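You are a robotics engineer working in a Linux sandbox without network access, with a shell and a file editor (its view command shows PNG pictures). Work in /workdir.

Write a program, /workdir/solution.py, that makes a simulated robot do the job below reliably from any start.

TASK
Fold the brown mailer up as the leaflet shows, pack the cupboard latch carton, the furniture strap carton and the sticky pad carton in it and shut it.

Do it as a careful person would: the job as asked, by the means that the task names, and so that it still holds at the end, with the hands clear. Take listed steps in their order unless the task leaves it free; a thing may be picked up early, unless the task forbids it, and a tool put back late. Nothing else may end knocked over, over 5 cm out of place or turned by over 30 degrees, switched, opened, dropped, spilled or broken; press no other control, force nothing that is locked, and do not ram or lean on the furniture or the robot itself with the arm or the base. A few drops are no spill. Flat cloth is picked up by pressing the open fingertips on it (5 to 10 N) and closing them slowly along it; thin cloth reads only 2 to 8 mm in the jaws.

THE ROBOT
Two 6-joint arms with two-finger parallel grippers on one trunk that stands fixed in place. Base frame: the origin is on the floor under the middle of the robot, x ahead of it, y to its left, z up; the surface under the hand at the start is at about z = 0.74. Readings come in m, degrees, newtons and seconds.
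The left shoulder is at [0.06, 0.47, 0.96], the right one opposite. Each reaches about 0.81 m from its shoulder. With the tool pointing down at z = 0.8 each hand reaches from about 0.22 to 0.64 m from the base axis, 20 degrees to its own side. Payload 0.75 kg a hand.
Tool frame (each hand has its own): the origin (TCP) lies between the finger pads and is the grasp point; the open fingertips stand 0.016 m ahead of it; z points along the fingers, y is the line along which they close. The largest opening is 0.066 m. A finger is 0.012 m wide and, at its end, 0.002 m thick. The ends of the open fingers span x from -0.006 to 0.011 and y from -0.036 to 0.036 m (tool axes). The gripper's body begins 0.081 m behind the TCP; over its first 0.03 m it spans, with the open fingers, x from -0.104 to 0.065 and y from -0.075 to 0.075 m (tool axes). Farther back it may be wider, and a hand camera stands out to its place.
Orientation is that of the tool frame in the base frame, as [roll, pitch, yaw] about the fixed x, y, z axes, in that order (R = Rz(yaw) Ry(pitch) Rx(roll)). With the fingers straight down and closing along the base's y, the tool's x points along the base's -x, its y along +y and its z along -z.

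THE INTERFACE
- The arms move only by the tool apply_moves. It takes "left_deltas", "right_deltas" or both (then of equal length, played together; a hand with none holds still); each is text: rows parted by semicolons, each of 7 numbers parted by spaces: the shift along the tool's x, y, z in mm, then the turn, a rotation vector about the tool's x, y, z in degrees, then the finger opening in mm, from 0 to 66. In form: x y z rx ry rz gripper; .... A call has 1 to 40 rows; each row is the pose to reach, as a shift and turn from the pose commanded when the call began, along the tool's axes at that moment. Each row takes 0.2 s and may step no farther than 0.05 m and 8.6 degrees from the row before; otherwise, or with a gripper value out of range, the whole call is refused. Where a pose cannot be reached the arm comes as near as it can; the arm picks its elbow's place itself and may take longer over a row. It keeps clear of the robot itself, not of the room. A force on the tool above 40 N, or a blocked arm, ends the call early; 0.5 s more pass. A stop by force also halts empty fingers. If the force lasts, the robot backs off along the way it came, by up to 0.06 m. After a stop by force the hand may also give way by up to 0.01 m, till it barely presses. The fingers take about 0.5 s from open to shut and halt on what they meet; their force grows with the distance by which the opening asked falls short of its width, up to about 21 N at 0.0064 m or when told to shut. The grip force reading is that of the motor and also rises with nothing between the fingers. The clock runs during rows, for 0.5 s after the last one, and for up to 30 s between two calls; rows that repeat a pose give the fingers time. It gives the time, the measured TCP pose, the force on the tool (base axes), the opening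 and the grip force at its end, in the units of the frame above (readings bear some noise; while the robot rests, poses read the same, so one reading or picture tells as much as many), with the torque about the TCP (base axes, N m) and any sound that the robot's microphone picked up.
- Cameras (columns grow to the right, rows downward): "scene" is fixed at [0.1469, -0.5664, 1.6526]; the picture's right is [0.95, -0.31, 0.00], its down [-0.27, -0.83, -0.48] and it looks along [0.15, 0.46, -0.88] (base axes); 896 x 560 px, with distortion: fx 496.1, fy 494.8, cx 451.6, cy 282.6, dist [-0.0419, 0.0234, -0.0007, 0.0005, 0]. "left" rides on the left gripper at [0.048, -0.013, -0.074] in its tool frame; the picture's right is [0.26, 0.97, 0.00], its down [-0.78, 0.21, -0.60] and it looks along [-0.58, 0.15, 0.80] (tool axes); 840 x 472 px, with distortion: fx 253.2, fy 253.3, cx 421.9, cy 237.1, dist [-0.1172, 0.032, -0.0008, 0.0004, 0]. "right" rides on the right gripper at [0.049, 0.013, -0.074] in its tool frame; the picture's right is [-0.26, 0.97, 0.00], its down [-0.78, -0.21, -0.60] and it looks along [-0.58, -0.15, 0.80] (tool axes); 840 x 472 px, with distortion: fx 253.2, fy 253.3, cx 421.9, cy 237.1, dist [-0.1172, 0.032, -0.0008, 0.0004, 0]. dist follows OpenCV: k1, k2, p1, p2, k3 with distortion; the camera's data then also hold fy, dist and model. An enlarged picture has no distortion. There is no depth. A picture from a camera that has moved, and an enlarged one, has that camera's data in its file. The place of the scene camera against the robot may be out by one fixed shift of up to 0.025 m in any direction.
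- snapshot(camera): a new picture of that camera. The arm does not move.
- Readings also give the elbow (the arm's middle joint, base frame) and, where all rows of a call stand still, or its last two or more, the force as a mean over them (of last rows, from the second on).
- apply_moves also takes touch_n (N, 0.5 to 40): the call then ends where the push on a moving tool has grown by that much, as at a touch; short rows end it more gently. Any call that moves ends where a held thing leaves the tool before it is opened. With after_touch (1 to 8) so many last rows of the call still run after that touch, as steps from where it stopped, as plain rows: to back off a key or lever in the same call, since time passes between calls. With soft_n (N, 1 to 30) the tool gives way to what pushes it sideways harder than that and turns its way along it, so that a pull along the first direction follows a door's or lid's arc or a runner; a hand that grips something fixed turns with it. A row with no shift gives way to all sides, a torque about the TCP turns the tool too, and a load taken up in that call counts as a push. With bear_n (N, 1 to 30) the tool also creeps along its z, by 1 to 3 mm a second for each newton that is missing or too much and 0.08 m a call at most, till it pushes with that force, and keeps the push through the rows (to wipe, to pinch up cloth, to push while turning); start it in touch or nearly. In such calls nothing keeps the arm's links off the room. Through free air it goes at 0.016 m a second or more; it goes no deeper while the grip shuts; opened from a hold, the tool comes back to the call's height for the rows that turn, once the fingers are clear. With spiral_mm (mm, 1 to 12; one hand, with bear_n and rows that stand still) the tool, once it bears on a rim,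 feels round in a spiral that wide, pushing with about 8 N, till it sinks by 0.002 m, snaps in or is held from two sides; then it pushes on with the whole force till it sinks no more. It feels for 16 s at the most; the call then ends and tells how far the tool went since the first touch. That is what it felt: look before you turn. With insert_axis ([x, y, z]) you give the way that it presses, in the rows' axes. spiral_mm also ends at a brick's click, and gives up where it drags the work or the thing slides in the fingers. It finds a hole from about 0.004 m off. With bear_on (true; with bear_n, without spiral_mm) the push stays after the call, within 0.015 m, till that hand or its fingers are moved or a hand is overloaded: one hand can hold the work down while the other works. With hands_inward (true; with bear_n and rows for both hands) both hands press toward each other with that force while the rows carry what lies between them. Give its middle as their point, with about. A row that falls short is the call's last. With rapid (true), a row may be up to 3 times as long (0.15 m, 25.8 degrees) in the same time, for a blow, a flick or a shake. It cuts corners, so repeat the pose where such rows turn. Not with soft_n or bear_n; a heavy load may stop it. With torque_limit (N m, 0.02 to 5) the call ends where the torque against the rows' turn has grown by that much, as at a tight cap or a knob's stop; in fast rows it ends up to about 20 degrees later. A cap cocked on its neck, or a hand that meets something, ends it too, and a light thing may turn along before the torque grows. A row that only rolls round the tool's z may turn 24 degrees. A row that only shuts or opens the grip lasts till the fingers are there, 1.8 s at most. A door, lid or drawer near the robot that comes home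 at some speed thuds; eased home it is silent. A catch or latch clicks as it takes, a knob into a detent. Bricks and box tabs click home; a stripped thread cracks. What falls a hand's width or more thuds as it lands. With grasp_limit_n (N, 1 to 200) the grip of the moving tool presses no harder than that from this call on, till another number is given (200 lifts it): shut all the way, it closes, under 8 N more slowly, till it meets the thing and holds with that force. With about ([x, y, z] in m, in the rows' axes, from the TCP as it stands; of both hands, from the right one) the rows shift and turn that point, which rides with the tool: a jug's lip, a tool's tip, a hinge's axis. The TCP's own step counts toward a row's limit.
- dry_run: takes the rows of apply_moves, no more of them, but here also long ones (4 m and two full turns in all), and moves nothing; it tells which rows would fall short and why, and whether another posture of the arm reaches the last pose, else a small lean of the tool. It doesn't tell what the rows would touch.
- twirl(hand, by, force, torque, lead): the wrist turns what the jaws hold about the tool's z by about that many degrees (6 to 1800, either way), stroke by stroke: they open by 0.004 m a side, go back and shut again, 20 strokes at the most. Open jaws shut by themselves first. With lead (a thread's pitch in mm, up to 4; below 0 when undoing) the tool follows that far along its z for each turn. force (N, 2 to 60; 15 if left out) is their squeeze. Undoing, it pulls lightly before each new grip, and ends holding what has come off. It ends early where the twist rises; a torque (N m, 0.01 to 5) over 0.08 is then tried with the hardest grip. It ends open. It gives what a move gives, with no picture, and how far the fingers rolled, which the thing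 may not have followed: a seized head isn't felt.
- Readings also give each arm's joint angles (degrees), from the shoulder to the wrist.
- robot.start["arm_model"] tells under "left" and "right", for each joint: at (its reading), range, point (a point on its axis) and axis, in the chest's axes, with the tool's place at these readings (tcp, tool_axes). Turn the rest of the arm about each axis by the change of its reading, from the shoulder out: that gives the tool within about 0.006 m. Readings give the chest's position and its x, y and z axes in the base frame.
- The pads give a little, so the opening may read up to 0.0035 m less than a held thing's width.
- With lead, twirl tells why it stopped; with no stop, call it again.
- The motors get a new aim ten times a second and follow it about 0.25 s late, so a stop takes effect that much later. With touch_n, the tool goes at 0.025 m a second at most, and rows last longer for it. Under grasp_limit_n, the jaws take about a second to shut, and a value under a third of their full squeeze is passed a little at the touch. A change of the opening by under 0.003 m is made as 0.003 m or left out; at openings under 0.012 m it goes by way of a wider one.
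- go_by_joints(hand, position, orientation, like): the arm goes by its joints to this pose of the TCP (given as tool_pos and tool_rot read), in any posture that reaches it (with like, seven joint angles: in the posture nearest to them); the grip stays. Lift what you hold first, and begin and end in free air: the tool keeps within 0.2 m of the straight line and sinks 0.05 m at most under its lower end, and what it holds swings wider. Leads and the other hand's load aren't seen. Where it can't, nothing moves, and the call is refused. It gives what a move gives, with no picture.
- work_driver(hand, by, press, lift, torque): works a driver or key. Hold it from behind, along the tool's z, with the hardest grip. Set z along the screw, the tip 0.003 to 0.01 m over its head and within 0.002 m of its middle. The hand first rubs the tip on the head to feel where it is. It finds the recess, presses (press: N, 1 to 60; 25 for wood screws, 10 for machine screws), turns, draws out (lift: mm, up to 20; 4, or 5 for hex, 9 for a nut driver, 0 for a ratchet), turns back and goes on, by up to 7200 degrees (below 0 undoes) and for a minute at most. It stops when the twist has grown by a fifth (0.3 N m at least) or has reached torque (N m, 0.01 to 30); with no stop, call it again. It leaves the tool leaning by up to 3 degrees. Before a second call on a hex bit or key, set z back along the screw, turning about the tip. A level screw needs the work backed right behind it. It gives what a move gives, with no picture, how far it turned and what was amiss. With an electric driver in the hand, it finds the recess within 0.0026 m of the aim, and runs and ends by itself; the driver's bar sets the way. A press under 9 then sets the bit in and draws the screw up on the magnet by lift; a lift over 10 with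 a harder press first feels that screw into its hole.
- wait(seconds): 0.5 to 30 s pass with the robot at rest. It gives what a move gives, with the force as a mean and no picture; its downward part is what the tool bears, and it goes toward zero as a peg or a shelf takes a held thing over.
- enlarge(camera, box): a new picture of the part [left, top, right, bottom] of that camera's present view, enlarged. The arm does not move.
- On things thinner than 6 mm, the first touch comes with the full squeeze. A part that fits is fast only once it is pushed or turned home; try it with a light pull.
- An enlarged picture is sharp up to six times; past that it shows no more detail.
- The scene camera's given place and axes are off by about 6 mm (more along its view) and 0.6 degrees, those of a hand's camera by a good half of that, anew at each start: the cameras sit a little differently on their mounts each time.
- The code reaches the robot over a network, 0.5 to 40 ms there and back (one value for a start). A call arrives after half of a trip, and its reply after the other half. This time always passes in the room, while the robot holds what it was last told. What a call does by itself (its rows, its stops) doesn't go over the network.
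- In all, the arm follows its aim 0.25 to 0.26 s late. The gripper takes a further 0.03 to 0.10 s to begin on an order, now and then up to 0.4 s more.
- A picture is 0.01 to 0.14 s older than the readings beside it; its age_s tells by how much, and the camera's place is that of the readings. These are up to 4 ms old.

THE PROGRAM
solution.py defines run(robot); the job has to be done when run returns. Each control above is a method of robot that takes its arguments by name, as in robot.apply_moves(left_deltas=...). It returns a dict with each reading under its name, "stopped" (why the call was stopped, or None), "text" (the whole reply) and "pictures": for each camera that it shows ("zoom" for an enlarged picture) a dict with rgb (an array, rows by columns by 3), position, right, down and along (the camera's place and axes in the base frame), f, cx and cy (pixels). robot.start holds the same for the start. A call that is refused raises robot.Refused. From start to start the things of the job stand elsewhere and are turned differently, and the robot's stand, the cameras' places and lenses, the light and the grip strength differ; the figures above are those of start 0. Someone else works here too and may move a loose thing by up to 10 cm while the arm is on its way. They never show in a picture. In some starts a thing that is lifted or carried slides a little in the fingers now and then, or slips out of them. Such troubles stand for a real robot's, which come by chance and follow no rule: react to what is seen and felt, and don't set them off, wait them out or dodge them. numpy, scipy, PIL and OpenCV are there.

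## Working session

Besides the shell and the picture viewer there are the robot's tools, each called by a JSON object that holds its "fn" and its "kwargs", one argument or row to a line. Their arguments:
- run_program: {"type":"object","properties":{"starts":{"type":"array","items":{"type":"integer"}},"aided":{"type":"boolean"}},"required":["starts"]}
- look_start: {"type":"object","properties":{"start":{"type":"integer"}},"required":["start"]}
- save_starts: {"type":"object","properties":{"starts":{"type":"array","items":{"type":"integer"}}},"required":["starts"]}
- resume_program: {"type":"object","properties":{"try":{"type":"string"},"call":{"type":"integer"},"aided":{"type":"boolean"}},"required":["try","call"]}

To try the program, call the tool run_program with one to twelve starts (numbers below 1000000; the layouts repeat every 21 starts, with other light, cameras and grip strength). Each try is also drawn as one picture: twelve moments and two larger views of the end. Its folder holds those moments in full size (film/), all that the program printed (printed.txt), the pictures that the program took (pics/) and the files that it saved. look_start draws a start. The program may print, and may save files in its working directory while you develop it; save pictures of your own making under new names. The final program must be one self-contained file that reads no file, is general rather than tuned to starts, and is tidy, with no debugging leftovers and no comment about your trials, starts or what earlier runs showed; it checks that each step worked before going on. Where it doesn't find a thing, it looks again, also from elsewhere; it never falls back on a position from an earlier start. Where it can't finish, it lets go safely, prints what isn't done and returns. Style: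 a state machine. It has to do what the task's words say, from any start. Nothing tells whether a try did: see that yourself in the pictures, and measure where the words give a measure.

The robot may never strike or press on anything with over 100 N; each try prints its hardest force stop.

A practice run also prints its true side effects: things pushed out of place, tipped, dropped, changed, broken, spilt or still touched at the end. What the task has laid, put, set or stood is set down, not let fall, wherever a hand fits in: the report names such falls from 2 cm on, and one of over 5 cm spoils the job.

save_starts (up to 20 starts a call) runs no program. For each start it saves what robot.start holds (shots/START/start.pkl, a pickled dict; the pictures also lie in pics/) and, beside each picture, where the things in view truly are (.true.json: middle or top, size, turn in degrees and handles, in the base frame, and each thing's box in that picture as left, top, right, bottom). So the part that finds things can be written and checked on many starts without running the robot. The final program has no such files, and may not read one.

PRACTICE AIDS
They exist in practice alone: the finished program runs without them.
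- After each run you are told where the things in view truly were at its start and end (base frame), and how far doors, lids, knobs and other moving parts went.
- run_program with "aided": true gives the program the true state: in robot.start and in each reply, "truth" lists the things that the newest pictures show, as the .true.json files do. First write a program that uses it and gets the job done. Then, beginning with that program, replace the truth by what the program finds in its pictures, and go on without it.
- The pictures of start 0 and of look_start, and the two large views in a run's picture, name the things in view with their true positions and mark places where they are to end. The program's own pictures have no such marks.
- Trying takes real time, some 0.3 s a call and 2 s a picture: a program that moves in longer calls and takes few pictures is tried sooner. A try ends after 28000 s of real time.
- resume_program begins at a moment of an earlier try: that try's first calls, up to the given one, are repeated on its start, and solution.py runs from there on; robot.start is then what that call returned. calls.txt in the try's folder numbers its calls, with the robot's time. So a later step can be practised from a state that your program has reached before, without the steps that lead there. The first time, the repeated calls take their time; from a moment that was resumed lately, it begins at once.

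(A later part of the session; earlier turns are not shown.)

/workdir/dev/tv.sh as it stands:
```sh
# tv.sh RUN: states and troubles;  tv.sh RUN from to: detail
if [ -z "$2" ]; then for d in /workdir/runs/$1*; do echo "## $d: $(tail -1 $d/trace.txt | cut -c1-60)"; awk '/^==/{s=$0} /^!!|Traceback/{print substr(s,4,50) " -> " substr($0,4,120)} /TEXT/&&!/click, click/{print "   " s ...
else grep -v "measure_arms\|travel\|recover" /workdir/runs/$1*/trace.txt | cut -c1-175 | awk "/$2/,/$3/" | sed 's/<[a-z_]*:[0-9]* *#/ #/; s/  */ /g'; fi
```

{"fn": "run_program", "kwargs": {
  "starts": [0,3,6,9,12,13],
  "aided": true
}}

```text
start 0: the program ran to its end; ended at 1052 s after 595 calls; force stops 5, the hardest at 46 N; side effects: none; picture: runs/065_start0/film.png
truly, at the start (base frame, m): brown mailer middle [0.301, -0.075, 0.741], turned -75.0 degrees; cupboard latch carton middle [0.304, 0.376, 0.748], turned 76.0 degrees; brown mailer inside top [0.305, -0.074, 0.743], turned -75.0 degrees; furniture strap carton middle [0.282, -0.457, 0.748], turned 139.0 degrees; sticky pad carton middle [0.483, -0.263, 0.748], turned 124.0 degrees; brown mailer left back ear middle [0.359, 0.059, 0.741], turned to 0.0 degrees (shut 90.0, open 0.0); brown mailer left outer wall middle [0.269, 0.048, 0.741], turned to -0.0 degrees (shut 90.0, open 0.0); brown mailer left wall top middle [0.259, 0.085, 0.741], turned to 0.0 degrees (shut 90.0, open 0.0); brown mailer left lid wing middle [0.448, 0.075, 0.741], turned to 0.0 degrees (shut 90.0, open 0.0); brown mailer back wall middle [0.39, -0.052, 0.741], turned to -0.0 degrees (shut 90.0, open 0.0); brown mailer right inner wall middle [0.353, -0.272, 0.741], turned to 0.0 degrees (shut 90.0, open 0.0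); brown mailer left inner wall middle [0.25, 0.121, 0.741], turned to 0.0 degrees (shut 90.0, open 0.0); brown mailer right wall top middle [0.344, -0.236, 0.741], turned to 0.0 degrees (shut 90.0, open 0.0); brown mailer lid middle [0.476, -0.029, 0.741], turned to -0.0 degrees (shut 90.0, open 0.0); brown mailer left front ear middle [0.185, 0.013, 0.741], turned to -0.0 degrees (shut 90.0, open 0.0); brown mailer right outer wall middle [0.334, -0.199, 0.741], turned to -0.0 degrees (shut 90.0, open 0.0)
truly, at the end (base frame, m): brown mailer middle [0.335, -0.039, 0.741], turned -63.0 degrees; cupboard latch carton middle [0.337, -0.036, 0.751], turned 116.0 degrees; furniture strap carton middle [0.341, -0.045, 0.768], turned -65.0 degrees; sticky pad carton middle [0.343, -0.049, 0.784], turned -64.0 degrees; brown mailer right lid wing middle [0.376, -0.11, 0.842], turned to 89.3 degrees (shut 90.0, open 0.0); brown mailer right wall top middle [0.376, -0.119, 0.81], turned to 93.5 degrees (shut 90.0, open 0.0); brown mailer tuck flap middle [0.303, -0.055, 0.899], turned to 60.4 degrees (shut 90.0, open 0.0); brown mailer right outer wall middle [0.378, -0.122, 0.776], turned to 89.6 degrees (shut 90.0, open 0.0); brown mailer right inner wall middle [0.374, -0.116, 0.776], turned to 85.9 degrees (shut 90.0, open 0.0); brown mailer left lid wing middle [0.301, 0.036, 0.842], turned to 89.4 degrees (shut 90.0, open 0.0); brown mailer left wall top middle [0.293, 0.041, 0.81], turned to 92.8 degrees (shut 90.0, open 0.0); brown mailer left outer wall middle [0.292, 0.044, 0.776], turned to 89.6 degrees (shut 90.0, open 0.0); brown mailer lid middle [0.358, -0.027, 0.856], turned to 33.7 degrees (shut 90.0, open 0.0); brown mailer left inner wall middle [0.295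, 0.038, 0.776], turned to 86.6 degrees (shut 90.0, open 0.0); brown mailer front wall middle [0.285, -0.065, 0.776], turned to 90.1 degrees (shut 90.0, open 0.0); brown mailer back wall middle [0.385, -0.013, 0.776], turned to 90.1 degrees (shut 90.0, open 0.0)
truly, parts that move: brown mailer left back ear turns from 90 (shut) to 0 (open) degrees: 0 at the start, -61 to 172 on the way, 89.5 at the end; brown mailer left outer wall turns from 90 (shut) to 0 (open) degrees: -0 at the start, -0 to 90.6 on the way, 89.6 at the end; brown mailer left wall top turns from 90 (shut) to 0 (open) degrees: 0 at the start, -0.1 to 98.7 on the way, 92.8 at the end; brown mailer left lid wing turns from 90 (shut) to 0 (open) degrees: 0 at the start, -4.8 to 172 on the way, 89.4 at the end; brown mailer back wall turns from 90 (shut) to 0 (open) degrees: -0 at the start, -0 to 142.7 on the way, 90.1 at the end; brown mailer right inner wall turns from 90 (shut) to 0 (open) degrees: 0 at the start, 0 to 106.6 on the way, 85.9 at the end; brown mailer left inner wall turns from 90 (shut) to 0 (open) degrees: 0 at the start, 0 to 104.8 on the way, 86.6 at the end; brown mailer right wall top turns from 90 (shut) to 0 (open) degrees: 0 at the start, -1.2 to 97.9 on the way, 93.5 at the end
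fold the front wall: a move ended early: stopped in row 3 (right hand): the force on the tool passed its limit at 42 N (the readings are from after the stop); the commanded pose is now the measured one
fold the left side: a move ended early: stopped in row 8 (left hand): the force on the tool passed its limit at 40 N (the readings are from after the stop); the commanded pose is now the measured one
shut the lid: a move ended early: stopped in row 10 (right hand): the force on the tool passed its limit at 46 N (the readings are from after the stop); the commanded pose is now the measured one
shut the lid: a move ended early: stopped in row 10 (right hand): the force on the tool passed its limit at 46 N (the readings are from after the stop); the commanded pose is now the measured one
shut the lid: a move ended early: stopped in row 10 (left hand): the force on the tool passed its limit at 46 N (the readings are from after the stop); the commanded pose is now the measured one
not done: shut the lid

start 3: the program ran to its end; ended at 717 s after 414 calls; force stops 1, the hardest at 40 N; side effects: none; picture: runs/065_start3/film.png
truly, at the start (base frame, m): brown mailer middle [0.341, -0.025, 0.741], turned -116.0 degrees; cupboard latch carton middle [0.358, 0.362, 0.748], turned 123.0 degrees; brown mailer inside top [0.345, -0.027, 0.743], turned -116.0 degrees; furniture strap carton middle [0.34, -0.331, 0.748], turned -56.0 degrees; sticky pad carton middle [0.497, -0.289, 0.748], turned -96.0 degrees; brown mailer right back ear middle [0.371, -0.168, 0.741], turned to 0.0 degrees (shut 90.0, open 0.0); brown mailer left front ear middle [0.312, 0.118, 0.741], turned to -0.0 degrees (shut 90.0, open 0.0); brown mailer left outer wall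 middle [0.398, 0.09, 0.741], turned to -0.0 degrees (shut 90.0, open 0.0); brown mailer left wall top middle [0.415, 0.124, 0.741], turned to 0.0 degrees (shut 90.0, open 0.0); brown mailer right lid wing middle [0.455, -0.201, 0.741], turned to 0.0 degrees (shut 90.0, open 0.0); brown mailer right wall top middle [0.268, -0.174, 0.741], turned to 0.0 degrees (shut 90.0, open 0.0); brown mailer right outer wall middle [0.284, -0.14, 0.741], turned to -0.0 degrees (shut 90.0, open 0.0); brown mailer left inner wall middle [0.431, 0.157, 0.741], turned to 0.0 degrees (shut 90.0, open 0.0); brown mailer front wall middle [0.26, 0.015, 0.741], turned to 0.0 degrees (shut 90.0, open 0.0); brown mailer right inner wall middle [0.251, -0.207, 0.741], turned to 0.0 degrees (shut 90.0, open 0.0); brown mailer left back ear middle [0.472, 0.038, 0.741], turned to 0.0 degrees (shut 90.0, open 0.0)
truly, at the end (base frame, m): brown mailer middle [0.399, 0.089, 0.741], turned -95.0 degrees; cupboard latch carton middle [0.351, 0.355, 0.748], turned -172.0 degrees; brown mailer inside top [0.403, 0.088, 0.743], turned -95.0 degrees; furniture strap carton middle [0.334, -0.346, 0.748], turned 0.0 degrees; sticky pad carton middle [0.5, -0.344, 0.748], turned 179.0 degrees; brown mailer right wall top middle [0.388, -0.046, 0.8], turned to 37.1 degrees (shut 90.0, open 0.0); brown mailer right lid wing middle [0.483, -0.026, 0.86], turned to 0.0 degrees (shut 90.0, open 0.0); brown mailer right inner wall middle [0.391, -0.014, 0.814], turned to 71.2 degrees (shut 90.0, open 0.0); brown mailer left inner wall middle [0.417, 0.291, 0.743], turned to 0.1 degrees (shut 90.0, open 0.0); brown mailer left lid wing middle [0.502, 0.188, 0.859], turned to -1.2 degrees (shut 90.0, open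 0.0); brown mailer left wall top middle [0.413, 0.254, 0.742], turned to -0.0 degrees (shut 90.0, open 0.0); brown mailer left front ear middle [0.369, 0.183, 0.779], turned to 85.7 degrees (shut 90.0, open 0.0); brown mailer right outer wall middle [0.39, -0.025, 0.769], turned to 52.6 degrees (shut 90.0, open 0.0); brown mailer left outer wall middle [0.41, 0.216, 0.742], turned to 0.6 degrees (shut 90.0, open 0.0); brown mailer left back ear middle [0.449, 0.175, 0.78], turned to 88.4 degrees (shut 90.0, open 0.0); brown mailer right back ear middle [0.434, -0.004, 0.781], turned to 90.4 degrees (shut 90.0, open 0.0)
truly, parts that move: brown mailer right back ear turns from 90 (shut) to 0 (open) degrees: 0 at the start, -11.3 to 172 on the way, 90.4 at the end; brown mailer left front ear turns from 90 (shut) to 0 (open) degrees: -0 at the start, -51.9 to 172 on the way, 85.7 at the end; brown mailer left outer wall turns from 90 (shut) to 0 (open) degrees: -0 at the start, -0 to 2.9 on the way, 0.6 at the end; brown mailer left wall top turns from 90 (shut) to 0 (open) degrees: 0 at the start, -0.1 to 0 on the way, -0 at the end; brown mailer right lid wing turns from 90 (shut) to 0 (open) degrees: 0 at the start, 0 to 0 on the way, 0 at the end; brown mailer right wall top turns from 90 (shut) to 0 (open) degrees: 0 at the start, -0.2 to 73.5 on the way, 37.1 at the end; brown mailer right outer wall turns from 90 (shut) to 0 (open) degrees: -0 at the start, -4.4 to 92.4 on the way, 52.6 at the end; brown mailer left inner wall turns from 90 (shut) to 0 (open) degrees: 0 at the start, 0 to 0.2 on the way, 0.1 at the end
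fold the right side: the tabs of the right side have not clicked
fold the right side: a move ended early: stopped in row 10 (right hand): the force on the tool passed its limit at 40 N (the readings are from after the stop); the commanded pose is now the measured one
fold the right side: the tabs of the right side have not clicked
not done: fold the right side; fold the left side; fold the tuck flap; fold the left wing; fold the right wing; pack the cupboard latch carton; pack the furniture strap carton; pack the sticky pad carton; shut the lid

start 6: the program ran to its end; ended at 1084 s after 646 calls; force stops 1, the hardest at 60 N; side effects: none; picture: runs/065_start6/film.png
truly, at the start (base frame, m): brown mailer middle [0.301, -0.15, 0.741], turned -82.0 degrees; cupboard latch carton middle [0.428, 0.332, 0.748], turned 144.0 degrees; brown mailer inside top [0.305, -0.149, 0.743], turned -82.0 degrees; furniture strap carton middle [0.326, -0.365, 0.751], turned 42.0 degrees; sticky pad carton middle [0.464, -0.388, 0.748], turned 46.0 degrees; brown mailer left outer wall middle [0.284, -0.023, 0.741], turned to -0.0 degrees (shut 90.0, open 0.0); brown mailer left wall top middle [0.279, 0.015, 0.741], turned to 0.0 degrees (shut 90.0, open 0.0); brown mailer left inner wall middle [0.274, 0.052, 0.741], turned to 0.0 degrees (shut 90.0, open 0.0); brown mailer left back ear middle [0.375, -0.024, 0.741], turned to 0.0 degrees (shut 90.0, open 0.0); brown mailer left front ear middle [0.197, -0.047, 0.741], turned to -0.0 degrees (shut 90.0, open 0.0); brown mailer back wall middle [0.392, -0.137, 0.741], turned to -0.0 degrees (shut 90.0, open 0.0); brown mailer front wall middle [0.211, -0.162, 0.741], turned to -0.0 degrees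 (shut 90.0, open 0.0); brown mailer left lid wing middle [0.466, -0.019, 0.741], turned to 0.0 degrees (shut 90.0, open 0.0); brown mailer lid middle [0.48, -0.126, 0.741], turned to -0.0 degrees (shut 90.0, open 0.0); brown mailer right wall top middle [0.323, -0.314, 0.741], turned to -0.0 degrees (shut 90.0, open 0.0); brown mailer right inner wall middle [0.328, -0.351, 0.741], turned to 0.0 degrees (shut 90.0, open 0.0)
truly, at the end (base frame, m): brown mailer middle [0.312, -0.044, 0.742], turned -53.0 degrees; cupboard latch carton middle [0.332, -0.069, 0.751], turned 128.0 degrees; brown mailer inside top [0.315, -0.042, 0.743], turned -53.0 degrees; furniture strap carton middle [0.335, -0.072, 0.768], turned 125.0 degrees; sticky pad carton middle [0.337, -0.071, 0.784], turned 128.0 degrees; brown mailer left lid wing middle [0.268, 0.022, 0.843], turned to 96.4 degrees (shut 90.0, open 0.0); brown mailer left wall top middle [0.257, 0.028, 0.81], turned to 92.8 degrees (shut 90.0, open 0.0); brown mailer right lid wing middle [0.365, -0.105, 0.842], turned to 92.4 degrees (shut 90.0, open 0.0); brown mailer right wall top middle [0.367, -0.116, 0.81], turned to 94.8 degrees (shut 90.0, open 0.0); brown mailer tuck flap middle [0.285, -0.065, 0.905], turned to 52.7 degrees (shut 90.0, open 0.0); brown mailer left outer wall middle [0.255, 0.03, 0.776], turned to 89.6 degrees (shut 90.0, open 0.0); brown mailer left inner wall middle [0.259, 0.025, 0.776], turned to 86.6 degrees (shut 90.0, open 0.0); brown mailer right outer wall middle [0.369, -0.118, 0.776], turned to 89.6 degrees (shut 90.0, open 0.0); brown mailer lid middle [0.333, -0.028, 0.857], turned to 33.3 degrees (shut 90.0, open 0.0); brown mailer front wall middle [0.267, -0.078, 0.776],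 turned to 89.9 degrees (shut 90.0, open 0.0); brown mailer back wall middle [0.357, -0.01, 0.776], turned to 89.7 degrees (shut 90.0, open 0.0)
truly, parts that move: brown mailer left outer wall turns from 90 (shut) to 0 (open) degrees: -0 at the start, -0 to 90.4 on the way, 89.6 at the end; brown mailer left wall top turns from 90 (shut) to 0 (open) degrees: 0 at the start, -0.2 to 100.4 on the way, 92.8 at the end; brown mailer left inner wall turns from 90 (shut) to 0 (open) degrees: 0 at the start, 0 to 100.4 on the way, 86.6 at the end; brown mailer left back ear turns from 90 (shut) to 0 (open) degrees: 0 at the start, -62.7 to 172 on the way, 89.5 at the end; brown mailer left front ear turns from 90 (shut) to 0 (open) degrees: -0 at the start, -52.2 to 172 on the way, 89.5 at the end; brown mailer back wall turns from 90 (shut) to 0 (open) degrees: -0 at the start, -0 to 144.1 on the way, 89.7 at the end; brown mailer front wall turns from 90 (shut) to 0 (open) degrees: -0 at the start, -0 to 146.6 on the way, 89.9 at the end; brown mailer left lid wing turns from 90 (shut) to 0 (open) degrees: 0 at the start, -10.1 to 172 on the way, 96.4 at the end
fold the left wing: the left lid wing stands at 146 degrees
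fold the left wing: the left lid wing stands at 138 degrees
fold the right wing: the right lid wing stands at 168 degrees
pack the sticky pad carton: the right hand does not hold the sticky pad carton
shut the lid: the mailer has moved
shut the lid: a move ended early: stopped in row 2 (left hand): the force on the tool passed its limit at 60 N (the readings are from after the stop); the commanded pose is now the measured one
shut the lid: the left arm cannot reach [194. 108. 890.]
not done: shut the lid

start 9: the program ran to its end; ended at 621 s after 379 calls; force stops 1, the hardest at 40 N; side effects: none; picture: runs/065_start9/film.png
truly, at the start (base frame, m): brown mailer middle [0.309, 0.018, 0.741], turned -72.0 degrees; cupboard latch carton middle [0.358, 0.319, 0.748], turned 143.0 degrees; brown mailer inside top [0.313, 0.019, 0.743], turned -72.0 degrees; furniture strap carton middle [0.246, -0.34, 0.748], turned -119.0 degrees; sticky pad carton middle [0.618, -0.249, 0.748], turned 5.0 degrees; brown mailer left back ear middle [0.358, 0.156, 0.741], turned to 0.0 degrees (shut 90.0, open 0.0); brown mailer left outer wall middle [0.268, 0.139, 0.741], turned to -0.0 degrees (shut 90.0, open 0.0); brown mailer left wall top middle [0.256, 0.175, 0.741], turned to 0.0 degrees (shut 90.0, open 0.0); brown mailer right inner wall middle [0.373, -0.175, 0.741], turned to 0.0 degrees (shut 90.0, open 0.0); brown mailer back wall middle [0.395, 0.047, 0.741], turned to -0.0 degrees (shut 90.0, open 0.0); brown mailer left lid wing middle [0.446, 0.177, 0.741], turned to 0.0 degrees (shut 90.0, open 0.0); brown mailer right wall top middle [0.362, -0.139, 0.741], turned to 0.0 degrees (shut 90.0, open 0.0); brown mailer left inner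 wall middle [0.245, 0.211, 0.741], turned to 0.0 degrees (shut 90.0, open 0.0); brown mailer left front ear middle [0.188, 0.099, 0.741], turned to -0.0 degrees (shut 90.0, open 0.0); brown mailer lid middle [0.48, 0.075, 0.741], turned to -0.0 degrees (shut 90.0, open 0.0); brown mailer right outer wall middle [0.35, -0.103, 0.741], turned to -0.0 degrees (shut 90.0, open 0.0)
truly, at the end (base frame, m): brown mailer middle [0.4, 0.04, 0.741], turned -89.0 degrees; cupboard latch carton middle [0.356, 0.345, 0.748], turned 180.0 degrees; brown mailer inside top [0.404, 0.04, 0.743], turned -89.0 degrees; furniture strap carton middle [0.291, -0.345, 0.748], turned 180.0 degrees; sticky pad carton middle [0.518, -0.344, 0.748], turned -1.0 degrees; brown mailer right wall top middle [0.403, -0.097, 0.799], turned to 28.7 degrees (shut 90.0, open 0.0); brown mailer right inner wall middle [0.402, -0.068, 0.819], turned to 70.6 degrees (shut 90.0, open 0.0); brown mailer left inner wall middle [0.396, 0.243, 0.743], turned to 0.1 degrees (shut 90.0, open 0.0); brown mailer left wall top middle [0.397, 0.205, 0.742], turned to -0.1 degrees (shut 90.0, open 0.0); brown mailer right outer wall middle [0.402, -0.075, 0.769], turned to 51.4 degrees (shut 90.0, open 0.0); brown mailer left lid wing middle [0.517, 0.15, 0.848], turned to -1.1 degrees (shut 90.0, open 0.0); brown mailer right front ear middle [0.363, -0.051, 0.779], turned to 90.4 degrees (shut 90.0, open 0.0); brown mailer left front ear middle [0.359, 0.131, 0.779], turned to 85.3 degrees (shut 90.0, open 0.0); brown mailer right lid wing middle [0.521, -0.066, 0.848], turned to 0.0 degrees (shut 90.0, open 0.0); brown mailer left outer wall middle [0.397, 0.167, 0.742], turned to 0.5 degrees (shut 90.0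, open 0.0); brown mailer left back ear middle [0.449, 0.13, 0.783], turned to 90.2 degrees (shut 90.0, open 0.0)
truly, parts that move: brown mailer left back ear turns from 90 (shut) to 0 (open) degrees: 0 at the start, -62.1 to 172 on the way, 90.2 at the end; brown mailer left outer wall turns from 90 (shut) to 0 (open) degrees: -0 at the start, -0 to 3 on the way, 0.5 at the end; brown mailer left wall top turns from 90 (shut) to 0 (open) degrees: 0 at the start, -0.2 to 0 on the way, -0.1 at the end; brown mailer right inner wall turns from 90 (shut) to 0 (open) degrees: 0 at the start, 0 to 128 on the way, 70.6 at the end; brown mailer back wall turns from 90 (shut) to 0 (open) degrees: -0 at the start, -0 to 143.8 on the way, 60 at the end; brown mailer left lid wing turns from 90 (shut) to 0 (open) degrees: 0 at the start, -11.1 to 0.4 on the way, -1.1 at the end; brown mailer right wall top turns from 90 (shut) to 0 (open) degrees: 0 at the start, -1.3 to 60.3 on the way, 28.7 at the end; brown mailer left inner wall turns from 90 (shut) to 0 (open) degrees: 0 at the start, 0 to 0.2 on the way, 0.1 at the end
fold the right side: the tabs of the right side have not clicked
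fold the right side: a move ended early: stopped in row 8 (right hand): the force on the tool passed its limit at 40 N (the readings are from after the stop); the commanded pose is now the measured one
fold the right side: the back wall stands at 61 degrees
not done: fold the right side; fold the left side; fold the tuck flap; fold the left wing; fold the right wing; pack the cupboard latch carton; pack the furniture strap carton; pack the sticky pad carton; shut the lid

start 12: the program ran to its end; ended at 906 s after 542 calls; force stops 0; side effects: none; picture: runs/065_start12/film.png
truly, at the start (base frame, m): brown mailer middle [0.324, -0.058, 0.742], turned -60.0 degrees; cupboard latch carton middle [0.29, 0.308, 0.748], turned 138.0 degrees; brown mailer inside top [0.328, -0.057, 0.743], turned -60.0 degrees; furniture strap carton middle [0.458, -0.244, 0.751], turned -105.0 degrees; sticky pad carton middle [0.318, -0.347, 0.748], turned -7.0 degrees; brown mailer left back ear middle [0.345, 0.086, 0.741], turned to 0.0 degrees (shut 90.0, open 0.0); brown mailer right inner wall middle [0.424, -0.235, 0.741], turned to 0.0 degrees (shut 90.0, open 0.0); brown mailer back wall middle [0.403, -0.014, 0.741], turned to 0.0 degrees (shut 90.0, open 0.0); brown mailer left outer wall middle [0.261, 0.053, 0.742], turned to -0.0 degrees (shut 90.0, open 0.0); brown mailer left lid wing middle [0.428, 0.124, 0.741], turned to 0.0 degrees (shut 90.0, open 0.0); brown mailer left wall top middle [0.242, 0.086, 0.741], turned to 0.0 degrees (shut 90.0, open 0.0); brown mailer right wall top middle [0.406, -0.203, 0.741], turned to -0.0 degrees (shut 90.0, open 0.0); brown mailer lid middle [0.481, 0.03, 0.741], turned to -0.0 degrees (shut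 90.0, open 0.0); brown mailer left inner wall middle [0.224, 0.118, 0.741], turned to 0.0 degrees (shut 90.0, open 0.0); brown mailer right outer wall middle [0.387, -0.17, 0.741], turned to -0.0 degrees (shut 90.0, open 0.0); brown mailer right front ear middle [0.303, -0.203, 0.742], turned to -0.0 degrees (shut 90.0, open 0.0)
truly, at the end (base frame, m): brown mailer middle [0.342, -0.005, 0.741], turned -90.0 degrees; cupboard latch carton middle [0.343, -0.005, 0.751], turned 90.0 degrees; furniture strap carton middle [0.344, -0.006, 0.768], turned -90.0 degrees; sticky pad carton middle [0.32, -0.335, 0.761], turned -6.0 degrees; brown mailer right wall top middle [0.342, -0.095, 0.81], turned to 91.8 degrees (shut 90.0, open 0.0); brown mailer left wall top middle [0.343, 0.085, 0.81], turned to 92.3 degrees (shut 90.0, open 0.0); brown mailer right lid wing middle [0.416, -0.088, 0.869], turned to 89.9 degrees (shut 90.0, open 0.0); brown mailer left lid wing middle [0.417, 0.076, 0.869], turned to 89.8 degrees (shut 90.0, open 0.0); brown mailer right outer wall middle [0.342, -0.099, 0.776], turned to 89.6 degrees (shut 90.0, open 0.0); brown mailer left outer wall middle [0.343, 0.088, 0.776], turned to 89.6 degrees (shut 90.0, open 0.0); brown mailer left front ear middle [0.312, 0.085, 0.775], turned to 89.5 degrees (shut 90.0, open 0.0); brown mailer right front ear middle [0.31, -0.095, 0.775], turned to 89.5 degrees (shut 90.0, open 0.0); brown mailer right inner wall middle [0.342, -0.092, 0.776], turned to 87.6 degrees (shut 90.0, open 0.0); brown mailer left inner wall middle [0.343, 0.081, 0.776], turned to 87.1 degrees (shut 90.0, open 0.0); brown mailer right back ear middle [0.373, -0.096, 0.775], turned to 89.5 degrees (shut 90.0, open 0.0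); brown mailer left back ear middle [0.375, 0.085, 0.775], turned to 89.5 degrees (shut 90.0, open 0.0)
truly, parts that move: brown mailer left back ear turns from 90 (shut) to 0 (open) degrees: 0 at the start, -63.5 to 172 on the way, 89.5 at the end; brown mailer right inner wall turns from 90 (shut) to 0 (open) degrees: 0 at the start, 0 to 100.8 on the way, 87.6 at the end; brown mailer back wall turns from 90 (shut) to 0 (open) degrees: 0 at the start, 0 to 142.9 on the way, 89.6 at the end; brown mailer left outer wall turns from 90 (shut) to 0 (open) degrees: -0 at the start, -0 to 90.4 on the way, 89.6 at the end; brown mailer left lid wing turns from 90 (shut) to 0 (open) degrees: 0 at the start, -5.7 to 172 on the way, 89.8 at the end; brown mailer left wall top turns from 90 (shut) to 0 (open) degrees: 0 at the start, -0.2 to 100 on the way, 92.3 at the end; brown mailer right wall top turns from 90 (shut) to 0 (open) degrees: -0 at the start, -0.2 to 98.8 on the way, 91.8 at the end; brown mailer lid turns from 90 (shut) to 0 (open) degrees: -0 at the start, -81.5 to 0.5 on the way, -40.8 at the end
clear the table: the left hand does not hold the cupboard latch carton
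pack the sticky pad carton: the right hand does not hold the sticky pad carton
pack the sticky pad carton: the right hand does not hold the sticky pad carton
pack the sticky pad carton: the right hand does not hold the sticky pad carton
not done: pack the sticky pad carton; shut the lid

start 13: the program ran to its end; ended at 933 s after 549 calls; force stops 1, the hardest at 43 N; side effects: none; picture: runs/065_start13/film.png
truly, at the start (base frame, m): brown mailer middle [0.324, 0.098, 0.741], turned -116.0 degrees; cupboard latch carton middle [0.242, 0.402, 0.748], turned -126.0 degrees; brown mailer inside top [0.328, 0.096, 0.743], turned -116.0 degrees; furniture strap carton middle [0.257, -0.316, 0.748], turned -113.0 degrees; sticky pad carton middle [0.52, -0.302, 0.748], turned -136.0 degrees; brown mailer left inner wall middle [0.413, 0.281, 0.741], turned to 0.0 degrees (shut 90.0, open 0.0); brown mailer left wall top middle [0.397, 0.247, 0.741], turned to 0.0 degrees (shut 90.0, open 0.0); brown mailer left outer wall middle [0.381, 0.213, 0.741], turned to -0.0 degrees (shut 90.0, open 0.0); brown mailer left back ear middle [0.455, 0.162, 0.741], turned to 0.0 degrees (shut 90.0, open 0.0); brown mailer right back ear middle [0.354, -0.045, 0.741], turned to 0.0 degrees (shut 90.0, open 0.0); brown mailer left lid wing middle [0.534, 0.116, 0.741], turned to 0.0 degrees (shut 90.0, open 0.0); brown mailer left front ear middle [0.294, 0.241, 0.741], turned to -0.0 degrees (shut 90.0, open 0.0); brown mailer right inner wall middle [0.235, -0.084, 0.741], turned to 0.0 degrees (shut 90.0, open 0.0); brown mailer right wall top middle [0.252, -0.051, 0.741], turned to 0.0 degrees (shut 90.0, open 0.0); brown mailer right outer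 wall middle [0.268, -0.017, 0.741], turned to -0.0 degrees (shut 90.0, open 0.0); brown mailer right lid wing middle [0.439, -0.078, 0.741], turned to 0.0 degrees (shut 90.0, open 0.0)
truly, at the end (base frame, m): brown mailer middle [0.335, -0.009, 0.741], turned -90.0 degrees; cupboard latch carton middle [0.338, -0.008, 0.751], turned 90.0 degrees; brown mailer inside top [0.339, -0.009, 0.743], turned -90.0 degrees; furniture strap carton middle [0.337, -0.007, 0.768], turned -90.0 degrees; sticky pad carton middle [0.337, -0.008, 0.784], turned -89.0 degrees; brown mailer right wall top middle [0.335, -0.1, 0.81], turned to 91.4 degrees (shut 90.0, open 0.0); brown mailer left wall top middle [0.335, 0.081, 0.81], turned to 92.8 degrees (shut 90.0, open 0.0); brown mailer right outer wall middle [0.335, -0.103, 0.776], turned to 89.6 degrees (shut 90.0, open 0.0); brown mailer right lid wing middle [0.336, -0.091, 0.783], turned to 89.8 degrees (shut 90.0, open 0.0); brown mailer right inner wall middle [0.335, -0.096, 0.776], turned to 88.0 degrees (shut 90.0, open 0.0); brown mailer left outer wall middle [0.335, 0.084, 0.776], turned to 89.6 degrees (shut 90.0, open 0.0); brown mailer left lid wing middle [0.337, 0.073, 0.783], turned to 90.0 degrees (shut 90.0, open 0.0); brown mailer left inner wall middle [0.335, 0.077, 0.776], turned to 86.6 degrees (shut 90.0, open 0.0); brown mailer lid middle [0.335, -0.009, 0.808], turned to 91.2 degrees (shut 90.0, open 0.0); brown mailer tuck flap middle [0.281, -0.009, 0.775], turned to 88.4 degrees (shut 90.0, open 0.0); brown mailer front wall middle [0.278, -0.009, 0.776], turned to 89.3 degrees (shut 90.0, open 0.0)
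truly, parts that move: brown mailer left inner wall turns from 90 (shut) to 0 (open) degrees: 0 at the start, -0.3 to 101.3 on the way, 86.6 at the end; brown mailer left wall top turns from 90 (shut) to 0 (open) degrees: 0 at the start, -0.1 to 100.5 on the way, 92.8 at the end; brown mailer left outer wall turns from 90 (shut) to 0 (open) degrees: -0 at the start, -0.4 to 90.4 on the way, 89.6 at the end; brown mailer left back ear turns from 90 (shut) to 0 (open) degrees: 0 at the start, -61.1 to 172 on the way, 89.5 at the end; brown mailer right back ear turns from 90 (shut) to 0 (open) degrees: 0 at the start, -13.3 to 172 on the way, 89.5 at the end; brown mailer left lid wing turns from 90 (shut) to 0 (open) degrees: 0 at the start, -5.3 to 172 on the way, 90 at the end; brown mailer left front ear turns from 90 (shut) to 0 (open) degrees: -0 at the start, -51.2 to 172 on the way, 89.5 at the end; brown mailer right inner wall turns from 90 (shut) to 0 (open) degrees: 0 at the start, 0 to 102.4 on the way, 88 at the end
fold the back wall: a move ended early: stopped in row 7 (right hand): the force on the tool passed its limit at 43 N (the readings are from after the stop); the commanded pose is now the measured one
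pack the furniture strap carton: the right hand does not hold the furniture strap carton
the mailer is folded, packed and shut
```

```bash
cd /workdir/dev; sh tv.sh 065
```

```text
## /workdir/runs/065_start0: == end t1052 real1225
   fold the front wall  c stopped in row 3 (right hand): the force on the tool passed its limit at 42 N (the readings are from after the stop); the command
fold the front wall  ck04_134.pkl t191 real229 ->  a move ended early: stopped in row 3 (right hand): the force on the tool passed its limit at 42 N (the readings are fro
   fold the left side  ck stopped in row 8 (left hand): the force on the tool passed its limit at 40 N (the readings are from after the stop); the commande
fold the left side  ck08_321.pkl t542 real639 ->  a move ended early: stopped in row 8 (left hand): the force on the tool passed its limit at 40 N (the readings are from
   shut the lid  ck15_520 stopped in row 10 (right hand): the force on the tool passed its limit at 46 N (the readings are from after the stop); the comman
shut the lid  ck15_520.pkl t914 real1067 ->  a move ended early: stopped in row 10 (right hand): the force on the tool passed its limit at 46 N (the readings are fr
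   shut the lid  ck15_545 stopped in row 10 (right hand): the force on the tool passed its limit at 46 N (the readings are from after the stop); the comman
shut the lid  ck15_545.pkl t961 real1123 ->  a move ended early: stopped in row 10 (right hand): the force on the tool passed its limit at 46 N (the readings are fr
   shut the lid  ck15_570 stopped in row 10 (left hand): the force on the tool passed its limit at 46 N (the readings are from after the stop); the command
shut the lid  ck15_570.pkl t1006 real1175 ->  a move ended early: stopped in row 10 (left hand): the force on the tool passed its limit at 46 N (the readings are fro
## /workdir/runs/065_start12: == end t906 real1017
clear the table  ck01_28.pkl t35 real35 ->  the left hand does not hold the cupboard latch carton
pack the sticky pad carton  ck14_483.pkl t829 real ->  the right hand does not hold the sticky pad carton
pack the sticky pad carton  ck14_500.pkl t853 real ->  the right hand does not hold the sticky pad carton
pack the sticky pad carton  ck14_521.pkl t880 real ->  the right hand does not hold the sticky pad carton
## /workdir/runs/065_start13: == end t933 real1073
   fold the back wall  ck stopped in row 7 (right hand): the force on the tool passed its limit at 43 N (the readings are from after the stop); the command
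fold the back wall  ck03_102.pkl t144 real149 ->  a move ended early: stopped in row 7 (right hand): the force on the tool passed its limit at 43 N (the readings are fro
pack the furniture strap carton  ck13_457.pkl t784 ->  the right hand does not hold the furniture strap carton
## /workdir/runs/065_start3: == end t717 real796
fold the right side  ck07_250.pkl t404 real467 ->  the tabs of the right side have not clicked
   fold the right side  c stopped in row 10 (right hand): the force on the tool passed its limit at 40 N (the readings are from after the stop); the comman
fold the right side  ck07_330.pkl t546 real615 ->  a move ended early: stopped in row 10 (right hand): the force on the tool passed its limit at 40 N (the readings are fr
fold the right side  ck07_358.pkl t600 real671 ->  the tabs of the right side have not clicked
## /workdir/runs/065_start6: == end t1084 real1260
fold the left wing  ck10_370.pkl t640 real767 ->  the left lid wing stands at 146 degrees
fold the left wing  ck10_400.pkl t692 real832 ->  the left lid wing stands at 138 degrees
fold the right wing  ck11_443.pkl t762 real915 ->  the right lid wing stands at 168 degrees
pack the sticky pad carton  ck14_535.pkl t909 real ->  the right hand does not hold the sticky pad carton
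shut the lid  ck15_579.pkl t966 real1117 ->  the mailer has moved
   shut the lid  ck15_601 stopped in row 2 (left hand): the force on the tool passed its limit at 60 N (the readings are from after the stop); the commande
shut the lid  ck15_601.pkl t1011 real1175 ->  a move ended early: stopped in row 2 (left hand): the force on the tool passed its limit at 60 N (the readings are from
   shut the lid  ck15_601 stopped in row 4 (left hand): the held thing left the tool; the commanded pose is now the measured one
shut the lid  ck15_628.pkl t1062 real1237 ->  the left arm cannot reach [194. 108. 890.]
## /workdir/runs/065_start9: == end t621 real694
   fold the right side  c stopped in row 9 (right hand): the held thing left the tool; the commanded pose is now the measured one
fold the right side  ck07_255.pkl t397 real465 ->  the tabs of the right side have not clicked
   fold the right side  c stopped in row 8 (right hand): the force on the tool passed its limit at 40 N (the readings are from after the stop); the command
fold the right side  ck07_333.pkl t538 real614 ->  a move ended early: stopped in row 8 (right hand): the force on the tool passed its limit at 40 N (the readings are fro
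fold the right side  ck07_360.pkl t586 real658 ->  the back wall stands at 61 degrees
```

```bash
cd /workdir/dev; wc -l core.py vision0.py box.py track.py find.py job.py harness.py; cat tv.sh; cat mk.sh
```

```text
   359 core.py
   209 vision0.py
    66 box.py
   195 track.py
   101 find.py
   896 job.py
   155 harness.py
  1981 total
# tv.sh RUN: states and troubles;  tv.sh RUN from to: detail
if [ -z "$2" ]; then for d in /workdir/runs/$1*; do echo "## $d: $(tail -1 $d/trace.txt | cut -c1-60)"; awk '/^==/{s=$0} /^!!|Traceback/{print substr(s,4,50) " -> " substr($0,4,120)} /TEXT/&&!/click, click/{print "   " substr(s,4,22) substr($0,9,130)}' $d/trace.txt; done
else grep -v "measure_arms\|travel\|recover" /workdir/runs/$1*/trace.txt | cut -c1-175 | awk "/$2/,/$3/" | sed 's/<[a-z_]*:[0-9]* *#/ #/; s/  */ /g'; fi
# mk.sh [final] | mk.sh '{"stop":3}'
cd /workdir/dev; cat core.py vision0.py box.py track.py find.py job.py > clean.py
if [ "$1" = final ]; then cp clean.py ../solution.py; else cat clean.py harness.py > ../solution.py; echo "${1:-{\}}" > cfg.json; fi
python3 -m py_compile ../solution.py && cat cfg.json
```

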